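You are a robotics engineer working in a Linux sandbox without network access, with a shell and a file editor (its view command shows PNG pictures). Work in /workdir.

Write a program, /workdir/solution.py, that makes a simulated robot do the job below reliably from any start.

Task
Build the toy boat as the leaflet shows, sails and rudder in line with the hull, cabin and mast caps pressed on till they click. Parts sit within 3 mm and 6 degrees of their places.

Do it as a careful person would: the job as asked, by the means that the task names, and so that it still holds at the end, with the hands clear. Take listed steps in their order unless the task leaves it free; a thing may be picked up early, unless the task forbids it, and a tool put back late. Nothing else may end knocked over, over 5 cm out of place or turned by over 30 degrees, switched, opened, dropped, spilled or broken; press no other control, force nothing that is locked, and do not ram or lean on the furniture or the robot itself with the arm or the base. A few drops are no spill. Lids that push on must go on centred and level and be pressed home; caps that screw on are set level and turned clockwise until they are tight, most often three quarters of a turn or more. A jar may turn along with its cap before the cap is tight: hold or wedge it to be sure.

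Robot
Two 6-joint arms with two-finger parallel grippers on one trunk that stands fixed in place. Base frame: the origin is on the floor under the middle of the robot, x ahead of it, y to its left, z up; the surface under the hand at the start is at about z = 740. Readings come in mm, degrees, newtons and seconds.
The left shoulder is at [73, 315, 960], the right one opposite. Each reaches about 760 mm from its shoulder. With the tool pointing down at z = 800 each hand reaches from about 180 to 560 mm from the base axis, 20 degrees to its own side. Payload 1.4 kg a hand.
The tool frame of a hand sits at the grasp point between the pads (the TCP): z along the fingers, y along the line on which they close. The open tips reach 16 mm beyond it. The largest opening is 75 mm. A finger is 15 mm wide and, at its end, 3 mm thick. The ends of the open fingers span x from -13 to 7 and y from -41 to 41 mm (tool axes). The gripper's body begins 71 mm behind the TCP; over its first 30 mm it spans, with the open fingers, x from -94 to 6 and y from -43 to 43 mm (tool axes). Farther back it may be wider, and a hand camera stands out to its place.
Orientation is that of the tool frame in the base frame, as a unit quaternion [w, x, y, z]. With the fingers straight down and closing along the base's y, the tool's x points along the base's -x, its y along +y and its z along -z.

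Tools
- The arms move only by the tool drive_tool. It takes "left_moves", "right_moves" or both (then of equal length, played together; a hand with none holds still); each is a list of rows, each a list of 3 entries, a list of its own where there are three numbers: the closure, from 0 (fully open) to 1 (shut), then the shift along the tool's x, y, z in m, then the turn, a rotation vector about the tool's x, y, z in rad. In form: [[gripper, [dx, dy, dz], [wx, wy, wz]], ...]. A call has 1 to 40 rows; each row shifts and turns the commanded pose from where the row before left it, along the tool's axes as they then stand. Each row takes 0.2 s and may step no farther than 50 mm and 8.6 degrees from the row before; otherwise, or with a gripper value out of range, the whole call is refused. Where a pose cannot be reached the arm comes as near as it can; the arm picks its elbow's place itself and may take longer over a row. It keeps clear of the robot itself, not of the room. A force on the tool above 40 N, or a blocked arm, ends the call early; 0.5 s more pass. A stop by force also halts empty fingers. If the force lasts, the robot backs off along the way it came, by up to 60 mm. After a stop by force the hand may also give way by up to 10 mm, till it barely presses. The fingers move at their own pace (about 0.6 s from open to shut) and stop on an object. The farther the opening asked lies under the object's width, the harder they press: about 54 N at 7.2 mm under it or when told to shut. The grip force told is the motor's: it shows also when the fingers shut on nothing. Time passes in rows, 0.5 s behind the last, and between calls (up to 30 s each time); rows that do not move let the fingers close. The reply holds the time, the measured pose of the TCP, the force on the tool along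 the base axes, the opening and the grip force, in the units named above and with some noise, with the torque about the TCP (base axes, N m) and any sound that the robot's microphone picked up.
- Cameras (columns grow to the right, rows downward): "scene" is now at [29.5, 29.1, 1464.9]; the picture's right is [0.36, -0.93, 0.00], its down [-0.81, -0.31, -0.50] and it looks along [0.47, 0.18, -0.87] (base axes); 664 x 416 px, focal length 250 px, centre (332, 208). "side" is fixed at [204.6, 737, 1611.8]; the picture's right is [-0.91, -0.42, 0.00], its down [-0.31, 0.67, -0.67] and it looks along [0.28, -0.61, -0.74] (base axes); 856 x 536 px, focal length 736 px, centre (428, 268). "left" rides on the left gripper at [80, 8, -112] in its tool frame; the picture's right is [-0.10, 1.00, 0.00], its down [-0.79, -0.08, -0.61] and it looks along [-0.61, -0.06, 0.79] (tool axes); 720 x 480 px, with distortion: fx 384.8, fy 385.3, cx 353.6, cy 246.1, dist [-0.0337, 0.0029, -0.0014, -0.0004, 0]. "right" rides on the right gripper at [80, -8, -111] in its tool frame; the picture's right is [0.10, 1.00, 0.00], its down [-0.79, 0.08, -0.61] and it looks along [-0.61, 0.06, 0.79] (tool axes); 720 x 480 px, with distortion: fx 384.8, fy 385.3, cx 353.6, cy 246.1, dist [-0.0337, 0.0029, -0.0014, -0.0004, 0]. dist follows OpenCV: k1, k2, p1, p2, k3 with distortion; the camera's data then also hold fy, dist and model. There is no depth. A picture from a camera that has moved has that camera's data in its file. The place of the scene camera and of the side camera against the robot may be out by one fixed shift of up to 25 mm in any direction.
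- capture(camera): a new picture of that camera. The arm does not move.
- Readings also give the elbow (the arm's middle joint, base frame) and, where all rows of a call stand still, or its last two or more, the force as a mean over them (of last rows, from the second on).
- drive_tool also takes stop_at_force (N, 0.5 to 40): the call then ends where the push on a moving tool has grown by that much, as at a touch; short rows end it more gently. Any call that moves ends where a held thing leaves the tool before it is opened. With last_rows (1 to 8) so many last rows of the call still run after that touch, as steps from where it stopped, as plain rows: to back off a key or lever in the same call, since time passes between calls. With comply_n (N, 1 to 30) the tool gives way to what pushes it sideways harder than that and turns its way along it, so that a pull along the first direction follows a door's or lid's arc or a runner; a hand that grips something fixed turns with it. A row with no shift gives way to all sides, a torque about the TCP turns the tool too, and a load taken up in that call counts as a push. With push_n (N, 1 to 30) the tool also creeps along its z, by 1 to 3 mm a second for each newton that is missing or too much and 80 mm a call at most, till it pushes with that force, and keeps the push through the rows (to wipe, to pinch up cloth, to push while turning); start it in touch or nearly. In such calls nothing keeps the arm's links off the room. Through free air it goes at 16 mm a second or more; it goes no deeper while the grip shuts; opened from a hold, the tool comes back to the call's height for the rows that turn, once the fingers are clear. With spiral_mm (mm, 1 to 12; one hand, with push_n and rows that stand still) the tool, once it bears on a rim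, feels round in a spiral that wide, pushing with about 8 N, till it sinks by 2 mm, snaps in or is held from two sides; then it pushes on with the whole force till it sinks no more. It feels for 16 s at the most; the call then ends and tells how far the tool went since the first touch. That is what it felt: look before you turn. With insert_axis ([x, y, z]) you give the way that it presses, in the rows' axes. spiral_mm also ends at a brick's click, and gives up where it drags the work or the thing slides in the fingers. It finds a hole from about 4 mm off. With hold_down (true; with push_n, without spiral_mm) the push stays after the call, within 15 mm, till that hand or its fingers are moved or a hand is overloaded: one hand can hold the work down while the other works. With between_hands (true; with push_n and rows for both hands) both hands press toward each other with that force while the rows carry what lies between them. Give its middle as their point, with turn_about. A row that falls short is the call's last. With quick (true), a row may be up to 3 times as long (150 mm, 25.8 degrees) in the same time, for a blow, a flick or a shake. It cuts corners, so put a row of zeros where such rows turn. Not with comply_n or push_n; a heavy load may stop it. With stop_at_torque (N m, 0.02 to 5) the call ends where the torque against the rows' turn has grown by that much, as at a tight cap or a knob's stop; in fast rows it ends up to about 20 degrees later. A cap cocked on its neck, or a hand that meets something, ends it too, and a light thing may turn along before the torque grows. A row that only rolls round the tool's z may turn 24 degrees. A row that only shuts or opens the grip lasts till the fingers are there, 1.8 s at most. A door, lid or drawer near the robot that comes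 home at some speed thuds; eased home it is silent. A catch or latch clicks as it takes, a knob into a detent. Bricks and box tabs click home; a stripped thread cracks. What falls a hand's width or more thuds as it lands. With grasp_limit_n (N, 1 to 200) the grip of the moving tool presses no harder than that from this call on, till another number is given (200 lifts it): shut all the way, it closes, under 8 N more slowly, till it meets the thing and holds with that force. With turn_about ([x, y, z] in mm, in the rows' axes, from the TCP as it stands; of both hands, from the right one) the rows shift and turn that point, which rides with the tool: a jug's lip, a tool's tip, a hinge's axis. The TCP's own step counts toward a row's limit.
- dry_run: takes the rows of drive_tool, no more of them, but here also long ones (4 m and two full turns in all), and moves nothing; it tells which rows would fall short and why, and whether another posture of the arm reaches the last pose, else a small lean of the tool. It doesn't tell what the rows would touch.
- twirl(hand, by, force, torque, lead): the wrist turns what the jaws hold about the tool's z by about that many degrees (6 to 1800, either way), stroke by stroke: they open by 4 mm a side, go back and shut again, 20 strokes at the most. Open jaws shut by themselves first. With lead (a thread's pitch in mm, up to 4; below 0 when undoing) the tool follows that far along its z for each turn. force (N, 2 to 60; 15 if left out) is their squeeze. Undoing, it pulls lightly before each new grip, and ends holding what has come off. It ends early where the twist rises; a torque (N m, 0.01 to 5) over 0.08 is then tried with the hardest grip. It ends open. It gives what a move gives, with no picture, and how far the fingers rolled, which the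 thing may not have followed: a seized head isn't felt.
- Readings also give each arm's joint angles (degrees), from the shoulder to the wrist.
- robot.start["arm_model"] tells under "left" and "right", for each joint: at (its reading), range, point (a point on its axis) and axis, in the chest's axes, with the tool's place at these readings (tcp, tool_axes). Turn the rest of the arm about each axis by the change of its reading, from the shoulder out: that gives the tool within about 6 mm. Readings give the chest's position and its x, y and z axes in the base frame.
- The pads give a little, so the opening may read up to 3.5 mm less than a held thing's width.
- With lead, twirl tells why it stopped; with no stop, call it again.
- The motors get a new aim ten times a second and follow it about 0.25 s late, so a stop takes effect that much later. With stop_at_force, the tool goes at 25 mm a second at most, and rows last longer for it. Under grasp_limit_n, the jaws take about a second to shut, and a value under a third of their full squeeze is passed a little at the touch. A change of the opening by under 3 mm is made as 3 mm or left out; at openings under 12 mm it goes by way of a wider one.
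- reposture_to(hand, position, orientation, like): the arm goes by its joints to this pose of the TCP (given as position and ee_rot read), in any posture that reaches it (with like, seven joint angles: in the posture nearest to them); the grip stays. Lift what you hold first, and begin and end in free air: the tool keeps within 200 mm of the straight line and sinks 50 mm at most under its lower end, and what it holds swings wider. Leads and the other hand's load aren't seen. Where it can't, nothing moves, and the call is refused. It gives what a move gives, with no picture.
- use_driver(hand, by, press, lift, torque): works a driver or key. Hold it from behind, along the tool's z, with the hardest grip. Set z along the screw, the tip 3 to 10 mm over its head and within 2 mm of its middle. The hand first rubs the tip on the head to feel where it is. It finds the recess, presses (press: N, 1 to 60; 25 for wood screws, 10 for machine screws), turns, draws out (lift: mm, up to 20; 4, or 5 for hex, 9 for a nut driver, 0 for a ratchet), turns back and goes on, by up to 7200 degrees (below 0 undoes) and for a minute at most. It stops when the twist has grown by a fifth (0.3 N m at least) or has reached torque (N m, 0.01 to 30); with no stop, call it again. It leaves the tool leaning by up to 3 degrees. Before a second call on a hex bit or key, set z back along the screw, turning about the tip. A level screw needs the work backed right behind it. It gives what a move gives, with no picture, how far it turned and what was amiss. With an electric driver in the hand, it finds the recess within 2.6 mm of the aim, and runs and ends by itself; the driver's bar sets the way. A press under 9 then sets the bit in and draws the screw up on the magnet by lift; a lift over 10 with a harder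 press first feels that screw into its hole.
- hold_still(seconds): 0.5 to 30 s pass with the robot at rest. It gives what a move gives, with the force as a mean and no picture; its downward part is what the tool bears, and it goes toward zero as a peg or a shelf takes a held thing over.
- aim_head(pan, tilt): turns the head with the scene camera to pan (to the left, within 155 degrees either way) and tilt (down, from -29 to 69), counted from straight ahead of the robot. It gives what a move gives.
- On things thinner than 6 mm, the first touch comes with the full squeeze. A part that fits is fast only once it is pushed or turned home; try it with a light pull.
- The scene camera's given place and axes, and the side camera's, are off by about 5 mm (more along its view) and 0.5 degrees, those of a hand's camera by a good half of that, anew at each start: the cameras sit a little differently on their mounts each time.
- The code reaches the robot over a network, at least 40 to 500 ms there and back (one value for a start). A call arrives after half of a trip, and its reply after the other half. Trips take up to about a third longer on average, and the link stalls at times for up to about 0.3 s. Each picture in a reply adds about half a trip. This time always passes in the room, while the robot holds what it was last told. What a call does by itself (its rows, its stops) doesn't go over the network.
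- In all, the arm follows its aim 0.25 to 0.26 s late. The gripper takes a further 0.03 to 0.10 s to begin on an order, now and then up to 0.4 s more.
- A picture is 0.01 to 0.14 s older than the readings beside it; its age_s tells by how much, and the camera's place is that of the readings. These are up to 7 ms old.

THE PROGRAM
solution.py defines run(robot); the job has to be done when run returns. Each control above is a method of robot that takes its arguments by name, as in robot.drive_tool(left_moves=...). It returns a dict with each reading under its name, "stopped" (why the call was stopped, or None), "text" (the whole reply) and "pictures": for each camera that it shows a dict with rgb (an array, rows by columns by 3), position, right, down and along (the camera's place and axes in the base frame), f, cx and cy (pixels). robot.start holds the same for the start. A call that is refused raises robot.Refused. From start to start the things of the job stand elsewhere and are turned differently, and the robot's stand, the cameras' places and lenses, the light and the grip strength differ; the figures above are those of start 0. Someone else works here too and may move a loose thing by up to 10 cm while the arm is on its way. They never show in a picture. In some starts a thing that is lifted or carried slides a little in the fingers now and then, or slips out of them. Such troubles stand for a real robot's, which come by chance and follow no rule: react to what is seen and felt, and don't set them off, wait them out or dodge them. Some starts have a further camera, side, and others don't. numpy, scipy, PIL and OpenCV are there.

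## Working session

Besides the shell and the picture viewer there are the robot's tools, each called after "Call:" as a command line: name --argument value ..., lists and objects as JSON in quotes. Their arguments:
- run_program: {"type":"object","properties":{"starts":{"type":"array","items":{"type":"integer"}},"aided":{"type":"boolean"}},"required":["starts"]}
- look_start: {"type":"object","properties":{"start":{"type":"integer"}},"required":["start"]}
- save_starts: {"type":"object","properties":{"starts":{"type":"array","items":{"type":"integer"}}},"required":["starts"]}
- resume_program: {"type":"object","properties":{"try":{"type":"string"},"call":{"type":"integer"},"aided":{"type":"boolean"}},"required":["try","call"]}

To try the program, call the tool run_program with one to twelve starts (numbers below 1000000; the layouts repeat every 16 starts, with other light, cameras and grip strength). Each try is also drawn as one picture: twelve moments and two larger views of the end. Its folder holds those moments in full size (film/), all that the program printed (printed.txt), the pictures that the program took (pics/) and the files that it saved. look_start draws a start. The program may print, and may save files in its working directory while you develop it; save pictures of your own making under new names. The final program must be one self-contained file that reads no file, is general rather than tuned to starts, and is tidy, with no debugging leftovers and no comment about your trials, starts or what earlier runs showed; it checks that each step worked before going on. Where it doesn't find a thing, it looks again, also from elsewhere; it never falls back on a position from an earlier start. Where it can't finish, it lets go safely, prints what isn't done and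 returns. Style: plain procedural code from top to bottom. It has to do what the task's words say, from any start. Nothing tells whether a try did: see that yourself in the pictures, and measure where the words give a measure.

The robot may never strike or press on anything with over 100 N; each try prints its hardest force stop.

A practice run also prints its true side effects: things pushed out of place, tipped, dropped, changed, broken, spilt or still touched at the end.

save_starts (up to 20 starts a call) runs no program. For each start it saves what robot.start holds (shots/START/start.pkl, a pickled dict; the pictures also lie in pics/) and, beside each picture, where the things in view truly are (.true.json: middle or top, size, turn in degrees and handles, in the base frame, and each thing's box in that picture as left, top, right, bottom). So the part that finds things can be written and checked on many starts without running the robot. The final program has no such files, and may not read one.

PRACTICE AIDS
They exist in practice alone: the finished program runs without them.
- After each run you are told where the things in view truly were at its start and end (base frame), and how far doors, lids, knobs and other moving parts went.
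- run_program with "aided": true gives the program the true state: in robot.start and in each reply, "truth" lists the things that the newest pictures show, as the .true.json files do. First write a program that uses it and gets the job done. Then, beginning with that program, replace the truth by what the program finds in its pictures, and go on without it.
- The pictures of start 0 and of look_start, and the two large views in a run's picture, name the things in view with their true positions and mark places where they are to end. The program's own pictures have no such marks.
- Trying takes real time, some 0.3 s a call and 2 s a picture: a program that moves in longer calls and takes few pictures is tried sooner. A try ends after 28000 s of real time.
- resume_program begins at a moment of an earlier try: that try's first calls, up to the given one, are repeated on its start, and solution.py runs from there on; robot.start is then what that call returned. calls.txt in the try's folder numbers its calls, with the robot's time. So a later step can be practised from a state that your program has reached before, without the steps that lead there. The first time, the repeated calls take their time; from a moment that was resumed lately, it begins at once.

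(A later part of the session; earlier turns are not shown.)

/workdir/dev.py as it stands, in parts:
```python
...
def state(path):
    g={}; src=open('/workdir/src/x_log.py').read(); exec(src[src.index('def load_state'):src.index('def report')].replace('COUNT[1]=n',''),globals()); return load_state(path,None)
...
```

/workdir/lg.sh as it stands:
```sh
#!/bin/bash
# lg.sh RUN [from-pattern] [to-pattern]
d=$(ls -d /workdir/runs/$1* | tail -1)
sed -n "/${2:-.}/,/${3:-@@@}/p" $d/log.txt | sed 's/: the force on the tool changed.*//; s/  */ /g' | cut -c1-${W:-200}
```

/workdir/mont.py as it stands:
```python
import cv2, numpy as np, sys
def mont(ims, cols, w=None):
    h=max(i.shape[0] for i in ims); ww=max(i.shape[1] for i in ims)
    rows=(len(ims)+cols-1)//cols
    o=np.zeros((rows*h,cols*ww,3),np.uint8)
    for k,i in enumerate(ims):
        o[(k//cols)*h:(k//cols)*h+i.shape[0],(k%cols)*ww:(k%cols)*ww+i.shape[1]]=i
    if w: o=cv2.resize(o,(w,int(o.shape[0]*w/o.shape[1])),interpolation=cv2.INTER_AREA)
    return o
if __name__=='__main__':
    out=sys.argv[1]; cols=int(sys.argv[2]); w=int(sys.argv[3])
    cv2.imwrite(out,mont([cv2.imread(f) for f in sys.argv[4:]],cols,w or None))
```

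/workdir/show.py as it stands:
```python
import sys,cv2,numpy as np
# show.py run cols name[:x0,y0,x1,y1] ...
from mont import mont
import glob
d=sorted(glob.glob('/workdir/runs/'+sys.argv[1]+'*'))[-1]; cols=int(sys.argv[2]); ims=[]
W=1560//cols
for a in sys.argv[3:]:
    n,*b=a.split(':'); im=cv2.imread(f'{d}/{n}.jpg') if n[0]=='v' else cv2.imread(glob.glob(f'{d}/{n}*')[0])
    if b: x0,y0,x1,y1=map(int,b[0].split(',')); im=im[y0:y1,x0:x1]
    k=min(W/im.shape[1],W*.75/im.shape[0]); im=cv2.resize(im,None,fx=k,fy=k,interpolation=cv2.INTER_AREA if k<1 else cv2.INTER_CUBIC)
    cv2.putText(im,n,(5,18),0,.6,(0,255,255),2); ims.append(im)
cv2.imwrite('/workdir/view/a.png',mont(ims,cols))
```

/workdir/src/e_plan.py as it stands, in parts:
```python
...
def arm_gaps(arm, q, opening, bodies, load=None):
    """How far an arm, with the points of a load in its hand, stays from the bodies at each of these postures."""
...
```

```bash
cd /workdir && W=170 ./lg.sh 017_start11 | grep -v 'look v' | grep -v 'says stopped' | grep -v '\] off' | grep -v 'in hand' | grep -v 'seek' | head -130
```

```text
[18 62] == state survey
[18 63] berth [310. 40.] -90.0
[24 72] at grip hull [-0.7 0.3 1.1 0.3 -0.4 0.2]
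[25 73] gripped 19.0 20
[28 78] TROUBLE the hull slipped from the fingers
[28 78] == state trouble
[30 85] berth [310. 40.] -90.0
[36 94] at grip hull [-0.5 1.9 -1.4 -0.1 -0.3 0.2]
[37 95] gripped 19.6 20
[44 104] down [310.1 40.3 740.6] 0.2
[47 107] == state moor
[47 109] plan ballast left 1.6 [ 0. -10. 0.] -74.7 23.6
[54 116] at grip ballast [-0.2 -0.6 0.4 0.1 0.1 0.2]
[55 117] gripped 23.0 23.6
[77 153] seen on ballast hull 48.0 0.89
[77 153] result ballast [ 0.7 -0.5] -0.5 0.3 0.0 False
[77 153] == state ballast
[77 154] plan cabin right 1.9 [ 0. -36. 0.] 90.3 43
[84 163] at grip cabin [ 2.2 0.5 1.8 -0.3 -0. -0.1]
[85 165] gripped 43.0 43
[104 201] truth ballast weight [312. 20. 778.] -96.0 0
[104 201] pressed 10 0.6 [ 0.6 -3.7 8.3]
[105 204] says heard: snap
[105 204] pressed 17 -1.6 [-1. -8.6 16.7]
[110 209] seen on cabin hull 238.0 0.99
[110 209] result cabin [ 0.3 -0.1] 0.3 0.5 -0.5 True
[110 209] == state cabin
[110 210] plan rudder left 6.6 [ 0. -42. 0.] -89.7 11.2
[117 223] at grip rudder [ 0.6 -1.6 1. -0.3 -0.3 -0. ]
[118 224] gripped 11.2 11.2
[144 275] seen on rudder hull 126.0 0.76
[144 275] result rudder [0.3 0.1] 0.1 1.7 -0.1 False
[144 275] == state rudder
[144 276] plan life ring left 2.7 [ 0. -20. 0.] -89.9 41.6
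[151 286] at grip life ring [ 1.5 0.6 0.7 -0. 0.1 -0.1]
[152 288] gripped 39.1 41.6
[175 326] seen on life ring hull 113.0 0.91
[175 326] result life ring [0.5 0.2] 0.6 0.6 0.0 False
[175 326] == state ring
[175 327] plan mast left 0.6 [ 0. -28. 0.] -74.8 9.7
[183 338] at grip mast [ 0.3 -0.1 -0.6 -0.1 0. 0.1]
[184 339] gripped 9.0 9.7
[222 392] seen on mast hull 183.0 0.95
[222 392] result mast [-0.6 -0.4] -0.5 0.2 0.0 False
[222 392] == state mast
[222 392] plan mast left 0.6 [ 0. -28. 0.] -59.9 9.7
[229 402] at grip mast [ 0.9 0.8 1.5 -0.1 -0. -0. ]
[230 402] gripped 9.0 9.7
[252 436] seen on mast hull 184.0 0.96
[252 436] result mast [-0.1 0. ] -0.8 0.1 0.0 False
[252 436] == state mast
[252 436] plan red sail left 1.9 [ 10.3 -41.1 26.7] -89.9 16.2
[254 441] travel left 4 [-38.9 54.8 38.8 68.4 51.4 -60.4] [-0.2 -1.3 2.6 -1. 0.6 0.2] None
[261 445] at grip red sail [-1.2 0.8 -1.4 -0.2 -0.2 0.2]
[262 446] gripped 14.6 16.2
[358 610] truth boat cabin [311. 21. 791.] 88.0 0
[362 638] truth rudder [327. 182. 771.] -97.0 3
[362 638] truth mast [300. -38. 855.] -149.0 3
[364 649] TROUBLE the hull is not where it was
[364 649] == state trouble
[367 684] plan red sail left 0.8 [ 8.6 -40.3 23.2] -96.4 16.2
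[417 777] truth life ring [322. 117. 788.] -146.0 0
[418 782] truth rudder [339. 177. 771.] -103.0 3
[421 810] truth mast [285. -39. 855.] -157.0 3
[424 823] TROUBLE the hull is not where it was
[424 823] == state trouble
[427 861] plan red sail left 1.1 [ 8.5 -41.2 22.5] -120.1 16.2
[458 923] truth ballast weight [301. 13. 779.] -113.0 0
[458 923] truth boat cabin [301. 13. 791.] 73.0 0
[461 927] truth rudder [350. 171. 771.] -108.0 3
[461 927] truth mast [317. 65. 855.] 179.0 0
[462 933] truth boat hull [307. 29. 773.] -111.0 0
[462 933] truth life ring [336. 105. 788.] -158.0 0
[465 955] truth rudder [374. 154. 771.] -138.0 3
[465 955] truth mast [270. -40. 855.] -170.0 2
[466 956] truth red sail [368. -48. 765.] -126.0 113
[468 966] TROUBLE the hull is not where it was
[468 966] == state trouble
[476 1014] seen on red sail hull 10.0 0.14
[478 1018] seen on red sail hull 19.0 0.23
[480 1021] seen on red sail hull 17.0 0.22
[480 1021] TROUBLE the red sail is not in its seat
[480 1021] == state trouble
[481 1023] seen on red sail hull 10.0 0.12
[483 1027] seen on red sail hull 21.0 0.23
[485 1030] seen on red sail hull 22.0 0.23
[525 1124] TROUBLE the red sail is not to be seen
[525 1124] == state trouble
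[527 1129] seen on red sail hull 17.0 0.21
[529 1132] seen on red sail hull 22.0 0.24
[531 1136] seen on red sail hull 17.0 0.22
[544 1168] plan red sail left 10.4 [ 47.3 -11.8 145.5] -147.5 16.2
[546 1172] TROUBLE the red sail is not where it was
[546 1172] == state trouble
[554 1188] plan red sail left 10.3 [ 47.3 -11.8 145.5] -147.5 16.2
[556 1192] TROUBLE the red sail is not where it was
[556 1192] == state trouble
[556 1192] FAILED sail the red sail is not where it was
[557 1195] hull True [304.1 27.9 740. ] -117.5 0.0 [9.2 9.2 0.2 0.1 0.1 4.5]
[557 1195] rigging block True [472.3 568.9 740. ] -58.8 0.1 [2.1 2. 0.2 0.1 0.1 0.4]
[557 1195] ballast True [294.1 9.8 761.6] -102.8 0.2 [9.2 9.3 0.4 0.9 1.1 4.5]
[557 1195] cabin True [294.7 10.3 780.2] 61.9 0.4 [9.2 9.3 0.2 0.1 0.1 4.5]
[557 1195] life ring True [341.2 100.3 780. ] -117.7 0.6 [ 9.2 11.2 0.3 0.3 0.3 4.5]
[557 1195] mast cap True [427.5 -35.5 740. ] -0.7 0.0 [1.6 1.4 0.2 0.1 0.1 7.8]
[557 1195] mast cap True [499.5 163.5 740. ] -0.1 0.0 [1.6 1.4 0.2 0.1 0.1 8. ]
[557 1195] mast True [269.8 -38.4 778.7] -102.8 4.2 [ 9.3 10.8 0.8 0.4 0.5 4.5]
[557 1195] mast True [320.6 59.5 778.8] -87.9 0.0 [9.3 9.5 0.3 0.2 0.1 4.5]
[557 1195] red sail False [470. 483.2 740. ] -139.9 0.0 [4.8 4.5 0.2 0.1 0.1 8.2]
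[557 1195] white sail True [484.7 553.5 778.4] -57.9 1.1 [2.1 1.9 0.2 0.1 0.1 0.3]
[557 1195] rudder True [367. 149.6 780.1] -117.8 2.5 [ 9.2 14.2 0.5 0.3 0.2 4.5]
[557 1195] left [-5.4 4.4 1.8 -0. -0.6 0.1] [-0.1 0.7 -0.1 -0.9 -0.5 -0.9] [ 0.3 -2.4 1. 0.5 0.1 -0.2] [29.3 32.4 6.4 0.9 0.2 4.5]
[557 1195] right [-8.2 4.1 1.6 0.1 -1.1 0.1] [ 0.1 1.4 -0.2 -0.7 1.8 -1.5] [ 2.2 -0.4 0.1 0.2 0.1 -0. ] [32. 35.3 5.4 0.9 0.4 4.5]
```

```bash
cd /workdir && W=170 ./lg.sh 017_start11 'gripped 14.6' 'TROUBLE' | grep -v 'says stopped' | cut -c1-210 | awk 'NR<48'; echo; W=170 ./lg.sh 017_start2 'plan red sail' 'TROUBLE' | grep -v 'look v' | head -50
```

```text
[262 446] gripped 14.6 16.2
[264 449] look v076 red_sail 174/0.93
[264 449] in hand [ 2.3 0.2 -0.2] 41.6 0.4
[268 463] look v077 red_sail 170/0.90 || red_sail 186/0.92 hull 94/0.89 cabin 44/1.00 life_ring 25/0.86 mast 106/0.98 mast 90/0.97 rudder 24/0.77
[268 463] in hand [ 3.3 0.4 -1.1] 41.1 0.1
[268 463] off [ 1.8 -2. ] 24.4 0.1 2.6 False [0.8 0.9 0.5]
[272 468] look v078 red_sail 178/0.94 || red_sail 175/0.92 hull 94/0.88 cabin 44/1.00 life_ring 25/0.86 mast 93/0.98 mast 91/0.98 rudder 24/0.77
[272 468] off [-0.7 0.2] 2.9 0.1 0.6 False [1.1 1.2 0.5]
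[276 476] look v079 red_sail 175/0.92 || red_sail 172/0.89 hull 90/0.84 cabin 43/1.00 life_ring 25/0.86 mast 14/0.15 mast 91/0.98 rudder 24/0.77
[276 476] off [6.5 4.7] 0.3 1.6 0.2 False [1.5 1.6 0.5]
[280 482] look v080 red_sail 178/0.94 || red_sail 177/0.92 hull 95/0.90 cabin 43/1.00 life_ring 23/0.79 mast 90/0.99 mast 92/0.99 rudder 23/0.74
[280 482] off [-1. -2.8] 0.7 0.7 -0.0 False [1.6 1.6 0.5]
[284 488] look v081 red_sail 176/0.93 || red_sail 176/0.91 hull 92/0.89 cabin 43/1.00 life_ring 26/0.90 mast 14/0.13 mast 93/1.00 rudder 25/0.81
[284 488] off [4.8 4. ] 10.6 1.3 -0.2 True [2. 2.1 0.5]
[288 495] look v082 red_sail 177/0.94 || red_sail 179/0.91 hull 93/0.90 cabin 43/1.00 life_ring 26/0.90 mast 108/0.99 mast 92/1.00 rudder 24/0.77
[288 495] off [7.7 4. ] 11.1 1.9 -0.1 True [1.4 1.4 0.5]
[292 501] look v083 red_sail 175/0.93 || red_sail 175/0.91 hull 89/0.87 cabin 43/1.00 life_ring 24/0.83 mast 105/0.97 mast 92/1.00 rudder 24/0.77
[292 501] off [7.1 3.3] 11.1 1.5 0.0 True [1.4 1.4 0.5]
[296 506] look v084 red_sail 176/0.93 || red_sail 176/0.91 hull 93/0.90 cabin 43/1.00 life_ring 24/0.83 mast 99/0.94 mast 91/0.99 rudder 24/0.77
[296 506] off [6.8 3.6] 11.2 1.7 0.2 True [1.5 1.5 0.5]
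[300 512] look v085 red_sail 173/0.92 || red_sail 176/0.90 hull 88/0.84 cabin 46/1.00 life_ring 25/0.86 mast 76/0.70 mast 91/1.00 rudder 24/0.77
[300 512] off [2.3 0.8] 10.9 1.9 0.2 True [1.4 1.6 0.5]
[304 519] look v086 red_sail 172/0.91 || red_sail 183/0.92 hull 90/0.87 cabin 44/1.00 life_ring 26/0.90 mast 97/0.90 mast 90/0.99 rudder 25/0.81
[304 519] off [10.8 7.6] 11.4 1.4 0.2 True [1.4 1.5 0.5]
[308 525] look v087 red_sail 177/0.93 || red_sail 177/0.90 hull 92/0.88 cabin 46/1.00 life_ring 25/0.86 mast 103/0.95 mast 92/1.00 rudder 25/0.81
[308 525] off [2.8 0. ] 11.0 1.2 0.3 True [1.5 1.6 0.5]
[312 532] look v088 red_sail 175/0.93 || red_sail 182/0.92 hull 94/0.90 cabin 44/1.00 life_ring 24/0.83 mast 89/0.84 mast 91/0.99 rudder 24/0.77
[312 532] off [9.7 6.7] 11.1 1.6 0.4 True [1.5 1.5 0.5]
[316 538] look v089 red_sail 174/0.92 || red_sail 174/0.90 hull 88/0.86 cabin 44/1.00 life_ring 25/0.86 mast 11/0.10 mast 91/1.00 rudder 25/0.81
[316 538] off [7.4 4. ] 10.3 1.7 0.1 False [1.9 1.9 0.5]
[320 545] look v090 red_sail 173/0.93 || red_sail 179/0.91 hull 95/0.92 cabin 44/1.00 life_ring 24/0.83 mast 101/0.96 mast 91/1.00 rudder 23/0.74
[320 545] off [7.4 5.1] 11.0 1.8 -0.0 True [1.6 1.6 0.5]
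[324 551] look v091 red_sail 177/0.94 || red_sail 175/0.92 hull 92/0.88 cabin 45/1.00 life_ring 24/0.83 mast 13/0.12 mast 91/0.99 rudder 25/0.81
[324 551] off [4.4 4.2] 10.8 1.2 0.1 True [1.9 2. 0.6]
[328 557] look v092 red_sail 175/0.93 || red_sail 177/0.92 hull 98/0.94 cabin 45/1.00 life_ring 26/0.90 mast 100/0.96 mast 92/1.00 rudder 24/0.77
[328 557] off [6.2 3.5] 11.4 1.5 -0.1 True [1.7 1.7 0.6]
[332 563] look v093 red_sail 177/0.94 || red_sail 177/0.93 hull 101/0.96 cabin 45/1.00 life_ring 25/0.86 mast 101/0.96 mast 91/1.00 rudder 25/0.81
[332 563] off [6.1 4.3] 11.6 1.5 0.1 True [1.6 1.7 0.6]
[336 569] look v094 red_sail 172/0.91 || red_sail 174/0.91 hull 99/0.93 cabin 46/1.00 life_ring 26/0.90 mast 97/0.90 mast 91/1.00 rudder 24/0.77
[336 569] off [2.7 0.2] 11.2 1.5 0.1 True [1.6 1.7 0.6]
[340 575] look v095 red_sail 176/0.92 || red_sail 178/0.92 hull 97/0.93 cabin 45/1.00 life_ring 25/0.86 mast 103/0.95 mast 91/1.00 rudder 25/0.81
[340 575] off [9.6 7.1] 11.4 1.3 0.2 True [1.5 1.6 0.6]
[344 580] look v096 red_sail 169/0.89 || red_sail 169/0.89 hull 98/0.93 cabin 45/1.00 life_ring 25/0.89 mast 93/0.97 mast 91/1.00 rudder 23/0.74
[344 580] off [-3.8 -3. ] 1.3 0.9 -0.0 False [1.5 1.5 0.6]
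[348 585] look v097 red_sail 167/0.88 || red_sail 171/0.90 hull 100/0.96 cabin 45/0.99 life_ring 25/0.89 mast 95/0.96 mast 91/1.00 rudder 24/0.77
[348 585] off [-0.4 0.4] 2.9 0.2 0.1 False [1.6 1.7 0.6]
[352 590] look v098 red_sail 163/0.86 || red_sail 170/0.90 hull 99/0.95 cabin 45/0.99 life_ring 25/0.86 mast 84/0.99 mast 91/1.00 rudder 24/0.77

[274 464] plan red sail left 5.0 [ 36.9 -9.2 148. ] -149.9 16.2
[282 473] at grip red sail [ 2. 1.1 1.7 0. -0.1 -0.1]
[283 474] gripped 14.4 16.2
[285 477] in hand [ 0.1 0.2 -5.2] 26.9 0.2
[289 489] in hand [-2.1 0.1 -3.9] 27.7 0.0
[289 489] off [0.5 1.8] 24.1 1.1 -0.0 False [0.4 0.4 0.4]
[293 494] off [ 0.3 -2.9] 0.5 0.8 -0.1 False [0.4 0.4 0.4]
[297 500] off [0.7 0.1] 3.8 0.1 -0.0 False [0.4 0.4 0.4]
[301 506] off [ 0.5 -0.1] -5.8 0.1 -0.1 False [0.4 0.4 0.4]
[305 514] off [-0.5 -0.3] -51.3 0.3 0.1 False [0.3 0.3 0.4]
[307 518] says left hand out of reach, approached as far as the arm can: row 10 (row 10: the arm would meet the other arm; short by 3.0 mm and 0.0 degrees)
[309 520] off [-1.2 -1. ] -78.4 0.5 0.1 False [0.3 0.3 0.4]
[311 522] says left hand out of reach, approached as far as the arm can: row 1 (row 1: the arm would meet the other arm; short by 3.0 mm and 0.0 degrees)
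[313 524] off [-1.1 -1.3] -78.6 0.4 0.1 False [0.3 0.3 0.4]
[315 527] says left hand out of reach, approached as far as the arm can: row 1 (row 1: the arm would meet the other arm; short by 3.0 mm and 0.0 degrees)
[317 529] off [-1. -1.7] -78.6 0.2 0.1 False [0.4 0.3 0.4]
[319 533] says left hand out of reach, approached as far as the arm can: row 2 (row 2: the arm would meet the other arm; short by 3.0 mm and 0.0 degrees)
[321 534] off [-1.2 -2.8] -81.7 0.4 0.1 False [0.4 0.4 0.4]
[323 538] says left hand out of reach, approached as far as the arm can: row 2 (row 2: the arm would meet the other arm; short by 3.0 mm and 0.0 degrees)
[325 540] off [-0.9 -1.5] -82.8 0.2 0.1 False [0.4 0.3 0.5]
[327 544] says left hand out of reach, approached as far as the arm can: row 1 (row 1: the arm would meet the other arm; short by 4.0 mm and 0.0 degrees)
[329 545] off [-0.5 -1.3] -83.8 0.2 0.1 False [0.4 0.3 0.5]
[331 549] says left hand out of reach, approached as far as the arm can: row 1 (row 1: the arm would meet the other arm; short by 3.0 mm and 0.0 degrees)
[333 551] off [-0.2 -1.1] -83.8 0.2 0.1 False [0.4 0.3 0.5]
[335 554] says left hand out of reach, approached as far as the arm can: row 1 (row 1: the arm would meet the other arm; short by 3.0 mm and 0.0 degrees)
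[337 556] off [-0.2 -0.9] -83.8 0.2 0.1 False [0.4 0.3 0.5]
[339 559] says left hand out of reach, approached as far as the arm can: row 1 (row 1: the arm would meet the other arm; short by 3.0 mm and 0.0 degrees)
[341 561] off [-0.2 -0.7] -83.8 0.2 0.0 False [0.4 0.3 0.5]
[343 564] says left hand out of reach, approached as far as the arm can: row 1 (row 1: the arm would meet the other arm; short by 3.0 mm and 0.0 degrees)
[345 566] off [-0.1 -0.6] -83.8 0.2 0.0 False [0.4 0.3 0.5]
[347 570] says left hand out of reach, approached as far as the arm can: row 1 (row 1: the arm would meet the other arm; short by 3.0 mm and 0.0 degrees)
[349 572] off [-0.1 -0.4] -83.7 0.2 0.0 False [0.4 0.3 0.5]
[351 575] says left hand out of reach, approached as far as the arm can: row 1 (row 1: the arm would meet the other arm; short by 3.0 mm and 0.0 degrees)
[353 577] off [-0. -0.3] -83.7 0.2 0.0 False [0.4 0.3 0.5]
[355 581] says left hand out of reach, approached as far as the arm can: row 1 (row 1: the arm would meet the other arm; short by 4.0 mm and 0.0 degrees)
[357 583] off [ 0.1 -0.2] -83.7 0.2 0.0 False [0.4 0.3 0.5]
[359 586] says left hand out of reach, approached as far as the arm can: row 1 (row 1: the arm would meet the other arm; short by 3.0 mm and 0.0 degrees)
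[361 588] off [ 0.1 -0.2] -83.6 0.2 -0.0 False [0.4 0.3 0.5]
[363 591] says left hand out of reach, approached as far as the arm can: row 1 (row 1: the arm would meet the other arm; short by 4.0 mm and 0.0 degrees)
[365 593] off [ 0.2 -0.2] -83.5 0.2 -0.0 False [0.4 0.3 0.5]
[367 597] says left hand out of reach, approached as far as the arm can: row 1 (row 1: the arm would meet the other arm; short by 3.0 mm and 0.0 degrees)
[369 599] off [ 0.1 -0.2] -83.5 0.2 -0.0 False [0.4 0.3 0.6]
[371 603] says left hand out of reach, approached as far as the arm can: row 1 (row 1: the arm would meet the other arm; short by 4.0 mm and 0.0 degrees)
[373 605] off [ 0.2 -0.2] -83.4 0.2 -0.0 False [0.4 0.3 0.6]
[375 608] says left hand out of reach, approached as far as the arm can: row 1 (row 1: the arm would meet the other arm; short by 4.0 mm and 0.0 degrees)
[377 610] off [ 0.1 -0.2] -83.4 0.2 -0.1 False [0.4 0.3 0.6]
[379 614] says left hand out of reach, approached as far as the arm can: row 1 (row 1: the arm would meet the other arm; short by 3.0 mm and 0.0 degrees)
[381 616] off [ 0.1 -0.2] -83.4 0.2 -0.1 False [0.4 0.3 0.6]
[383 619] says left hand out of reach, approached as far as the arm can: row 1 (row 1: the arm would meet the other arm; short by 3.0 mm and 0.0 degrees)
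[385 621] TROUBLE the red sail does not go in
```

```bash
cd /workdir && sed -n '/gripped 14.6/,/TROUBLE/p' runs/017_start11/log.txt | grep says | head -8 | cut -c1-330; python show.py 017_start11 3 v077_1 v078_1 v079_1 v081_1 v082_1 v082_0; grep -n '' runs/017_start11/calls.txt | sed -n '266,290p' | cut -c1-200
```

```text
[282 486]   says stopped in row 6 (left hand): the force on the tool changed by as much as was asked; the commanded pose now lies on the row's line, as far along as the tool got
[286 493]   says stopped in row 6 (left hand): the force on the tool changed by as much as was asked; the commanded pose now lies on the row's line, as far along as the tool got
[290 499]   says stopped in row 6 (left hand): the force on the tool changed by as much as was asked; the commanded pose now lies on the row's line, as far along as the tool got
[294 504]   says stopped in row 6 (left hand): the force on the tool changed by as much as was asked; the commanded pose now lies on the row's line, as far along as the tool got
[298 510]   says stopped in row 6 (left hand): the force on the tool changed by as much as was asked; the commanded pose now lies on the row's line, as far along as the tool got
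[302 517]   says stopped in row 6 (left hand): the force on the tool changed by as much as was asked; the commanded pose now lies on the row's line, as far along as the tool got
[306 523]   says stopped in row 6 (left hand): the force on the tool changed by as much as was asked; the commanded pose now lies on the row's line, as far along as the tool got
[310 530]   says stopped in row 6 (left hand): the force on the tool changed by as much as was asked; the commanded pose now lies on the row's line, as far along as the tool got
266:266 417.4 s drive_tool
267:267 417.5 s capture
268:268 417.6 s capture
269:269 419.3 s drive_tool
270:270 421.1 s drive_tool
271:271 421.2 s capture
272:272 421.3 s capture
273:273 422.8 s drive_tool
274:274 425.4 s drive_tool
275:275 425.4 s capture
276:276 425.6 s capture
277:277 427.1 s drive_tool
278:278 428.9 s drive_tool
279:279 428.9 s capture
280:280 429.0 s capture
281:281 430.5 s drive_tool
282:282 432.2 s drive_tool
283:283 432.2 s capture
284:284 432.3 s capture
285:285 434.0 s drive_tool
286:286 435.9 s drive_tool
287:287 436.0 s capture
288:288 436.1 s capture
289:289 437.8 s drive_tool
290:290 439.5 s drive_tool
```

View /workdir/view/a.png

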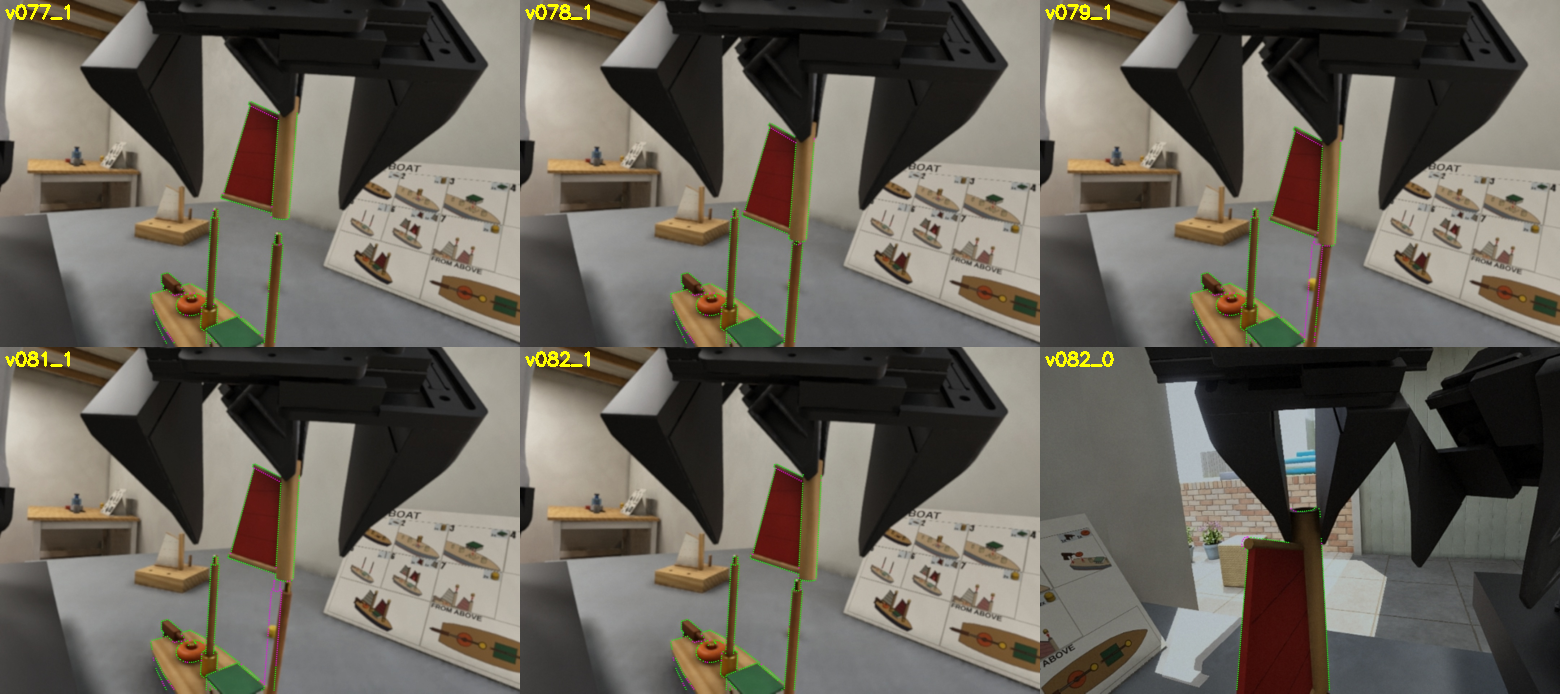

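```bash
cd /workdir && sed -n '/gripped 19.0/,/gripped 19.6/p' runs/017_start11/log.txt | cut -c1-220; W=170 ./lg.sh 017_start2 'state moor' 'plan red sail' | grep -v 'look v' | grep -v 'says stopped' | grep -v 'in hand' | cut -c1-110; python show.py 017_start4 3 pics/112_left pics/114_left 2>/dev/null; ls runs/017_start4/pics | tail -8;  ls runs/017_start4/v*.jpg | tail -5
```

```text
[25 73] gripped 19.0 20
[27 76] look v015 hull 393/0.98
[27 76] in hand [ 1.7  0.  -2. ] 20.3 -0.2
[28 78]   says stopped in row 7 (left hand): the held thing left the tool; the commanded pose is now the measured one
[28 78] TROUBLE the hull slipped from the fingers
[28 78] == state trouble
[30 84] seek hull 0.88 282 0.95 [325.7 136.4 740. ] -99
[30 85] berth [310.  40.] -90.0
[32 91] look v016 hull 379/0.96
[34 93] look v017 hull 396/0.97
[36 94] at grip hull [-0.5  1.9 -1.4 -0.1 -0.3  0.2]
[37 95] gripped 19.6 20
[37 88] == state moor
[37 90] plan ballast left 1.5 [ 0. -10. 0.] -89.6 23.6
[45 103] at grip ballast [-1.1 -0.3 -0.7 0. -0. 0.3]
[46 104] gripped 22.8 23.6
[50 119] says right hand out of reach, approached as far as the arm can: row 35 (row 35: the arm would meet th
[52 122] off [-5.5 -0.9] 25.3 0.5 0.0 False [0.3 0.2 0.3]
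[56 127] off [-0.1 2.9] 4.6 0.4 0.0 False [0.3 0.2 0.3]
[60 132] off [0.5 0.4] 3.2 0.1 0.0 False [0.3 0.2 0.3]
[64 139] off [-0.3 -0.2] -4.9 0.2 0.0 False [0.4 0.2 0.4]
[68 146] off [ 0.4 -0. ] -17.9 0.3 0.0 True [0.8 0.2 0.6]
[70 147] says left hand out of reach, approached as far as the arm can: row 2 (row 2: the arm would meet the o
[73 150] seen on ballast hull 50.0 0.89
[73 150] result ballast [0.5 0.2] -0.2 0.2 0.0 False
[73 150] == state ballast
[73 151] plan cabin right 1.1 [ 31.3 -0. 177.3] -104.7 43
[81 163] at grip cabin [-0. -0.5 0.6 0.1 0.1 0. ]
[82 165] gripped 42.9 43
[88 184] off [4.8 0.7] 24.5 0.4 -0.4 False [0.3 0.2 0.2]
[92 189] off [-1.1 0.7] 5.8 0.2 0.1 False [0.3 0.2 0.2]
[96 194] off [0. 0.2] 0.5 0.2 0.1 True [0.3 0.2 0.2]
[100 201] off [ 0. -0.6] 0.2 0.3 0.1 True [0.3 0.2 0.2]
[104 207] off [ 0.3 -1. ] 0.3 0.2 0.2 True [0.3 0.2 0.2]
[108 214] off [ 0.4 -0.7] 0.2 0.3 0.1 True [0.3 0.2 0.2]
[112 220] off [-0.4 -0.5] 0.4 0.3 0.1 True [0.3 0.2 0.2]
[116 226] off [ 0.5 -0.9] 0.1 0.3 -0.2 True [0.3 0.2 0.2]
[120 232] off [0.5 0.7] 0.4 0.5 -0.3 True [0.3 0.2 0.2]
[124 239] off [0.3 0.3] 0.3 0.2 -0.0 True [0.3 0.2 0.2]
[128 246] off [0.6 0.2] -3.7 0.1 0.1 False [0.3 0.2 0.2]
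[129 248] pressed 10 0.8 [-3.2 -4.2 10.7]
[130 251] pressed 17 -0.3 [-2.6 -3.8 18.7]
[131 254] says heard: snap
[131 254] pressed 24 -2.2 [-3. -5.5 24.4]
[137 260] seen on cabin hull 257.0 0.97
[137 260] result cabin [0.3 0. ] 0.5 0.9 -0.5 True
[137 260] == state cabin
[137 261] plan rudder left 2.9 [ 0. 0. 180.] -104.8 11.2
[144 272] at grip rudder [-0.2 -1.4 1. 0.1 0. -0. ]
[145 273] gripped 11.0 11.2
[151 293] off [ 2.3 -0.7] 27.7 0.5 -0.4 False [0.3 0.3 0.3]
[155 298] off [1.4 1.5] 5.0 0.4 0.3 False [0.3 0.3 0.3]
[159 302] off [ 0. -0.6] 2.9 0.4 0.4 False [0.3 0.3 0.3]
[163 307] off [-0.2 -0.6] -6.8 0.2 0.2 False [0.2 0.3 0.3]
[167 313] off [-0.2 0.4] -19.5 0.1 -0.1 True [0.3 0.3 0.4]
[171 316] seen on rudder hull 146.0 0.89
[171 316] result rudder [-0.1 0.2] 0.5 1.7 -0.1 False
[171 316] == state rudder
[171 317] plan life ring right 2.5 [ 0. -20. 0.] 75.2 41.6
[178 325] at grip life ring [ 0. -0. 0.1 -0.3 0.1 -0.1]
[179 326] gripped 39.9 41.6
[185 343] off [-0.2 0.2] 22.6 0.3 0.0 False [0.4 0.2 0.3]
[189 347] off [ 1. -0.7] 14.3 0.1 0.0 True [0.4 0.2 0.2]
[193 352] off [-0.6 -0.3] 4.3 0.3 0.0 False [0.3 0.2 0.2]
[197 357] off [-0.3 0.2] -4.6 0.5 0.0 False [0.3 0.2 0.2]
[201 362] off [ 0.3 -0.6] -17.6 0.3 0.0 True [0.4 0.2 0.3]
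[205 366] seen on life ring hull 133.0 0.96
[205 366] result life ring [-0.5 0.6] 0.5 0.5 0.0 False
[205 366] == state ring
[205 367] plan mast left 0.6 [ 0. -28. 0.] -74.8 9.7
[213 376] at grip mast [ 0.9 -0.3 1. 0. 0.1 0. ]
[214 377] gripped 8.7 9.7
[220 390] off [-3.1 0.6] 23.3 0.3 0.0 False [0.4 0.3 0.5]
[224 395] off [-2. -1.7] 3.7 0.2 0.0 False [0.4 0.2 0.5]
[228 400] off [ 0.9 -1.1] 3.8 0.3 0.0 False [0.5 0.2 0.6]
[232 405] off [-0.6 0. ] -5.5 0.3 0.0 False [0.6 0.2 0.6]
[236 411] off [-0.5 0.2] -26.2 0.4 0.0 True [1. 0.2 0.5]
[240 415] seen on mast hull 175.0 0.94
[240 415] result mast [-0.7 -0.2] -0.3 0.2 0.0 False
[240 415] == state mast
[240 416] plan mast left 0.6 [ 0. -28. 0.] -74.8 9.7
[247 424] at grip mast [ 0.2 0.6 0. 0.2 0.2 -0.2]
[248 425] gripped 8.7 9.7
[254 438] off [-1.7 4.7] 24.2 0.4 0.0 False [0.4 0.2 0.6]
[258 442] off [-0.3 -2.8] 3.7 0.1 0.0 False [0.3 0.2 0.4]
[262 447] off [ 1.4 -0.2] 3.0 0.2 0.0 False [0.3 0.2 0.4]
[266 454] off [ 0. -0.4] -4.9 0.2 0.0 False [0.6 0.2 0.4]
[270 460] off [0.2 0.1] -25.7 0.2 0.0 True [1. 0.2 0.5]
[274 464] seen on mast hull 172.0 0.96
[274 464] result mast [-0.2 -0.1] -0.2 0.3 0.0 False
[274 464] == state mast
[274 464] plan red sail left 5.0 [ 36.9 -9.2 148. ] -149.9 16.2
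127_left.json
127_left.png
131_left.json
131_left.png
133_left.json
133_left.png
140_left.json
140_left.png
runs/017_start4/v034_0.jpg
runs/017_start4/v034_1.jpg
runs/017_start4/v035_0.jpg
runs/017_start4/v036_0.jpg
runs/017_start4/v037_0.jpg
```

```bash
cd /workdir && python - <<'P'
from dev import *
import glob
for f in sorted(glob.glob('runs/017_start2/state_*trouble.pkl'))[:3]+glob.glob('runs/017_start2/state_*ballast.pkl'):
    cell=state(f); l,r=cell.arms
    print(f,l.q,r.q); print(arm_gaps(l,l.q[None],l.opening,r.hand+r.limbs), arm_gaps(r,r.q[None],r.opening,l.hand+l.limbs))
P
python show.py 017_start4 2 v035_0 v036_0 v037_0
```

```text
runs/017_start2/state_0385_trouble.pkl [ 62.18  11.37 100.94  54.09 114.28  63.64] [ 25.28 -19.65 125.55  45.86  45.54 -53.24]
[[ 29.21  47.68  22.56  81.    81.    81.    81.   180.6 ]] [[ 81.    81.    49.66  81.    37.03  81.    81.   237.25]]
runs/017_start2/state_0487_trouble.pkl [ 62.06  11.6  100.43  54.44 114.09  64.06] [ 24.39 -19.27 125.15  46.27  45.07 -53.09]
[[ 29.9   51.53  22.48  81.    81.    81.    81.   181.66]] [[ 81.    81.    49.89  81.    37.15  81.    81.   238.06]]
runs/017_start2/state_0589_trouble.pkl [ 61.85  11.46 100.24  54.66 114.    63.82] [ 24.93 -19.49 125.31  46.13  45.19 -53.01]
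[[ 29.75  48.17  23.66  81.    81.    81.    81.   183.  ]] [[ 81.    81.    49.28  81.    36.38  81.    81.   238.16]]
runs/017_start2/state_0073_ballast.pkl [ 50.56  17.39 113.49  39.14  82.53 -42.03] [  29.04   35.93   74.33   78.53   55.5  -106.17]
[[39.71 52.08 36.7  81.   81.   81.   81.   93.19]] [[ 81.    81.    34.07  81.    81.    81.    81.   153.61]]
```

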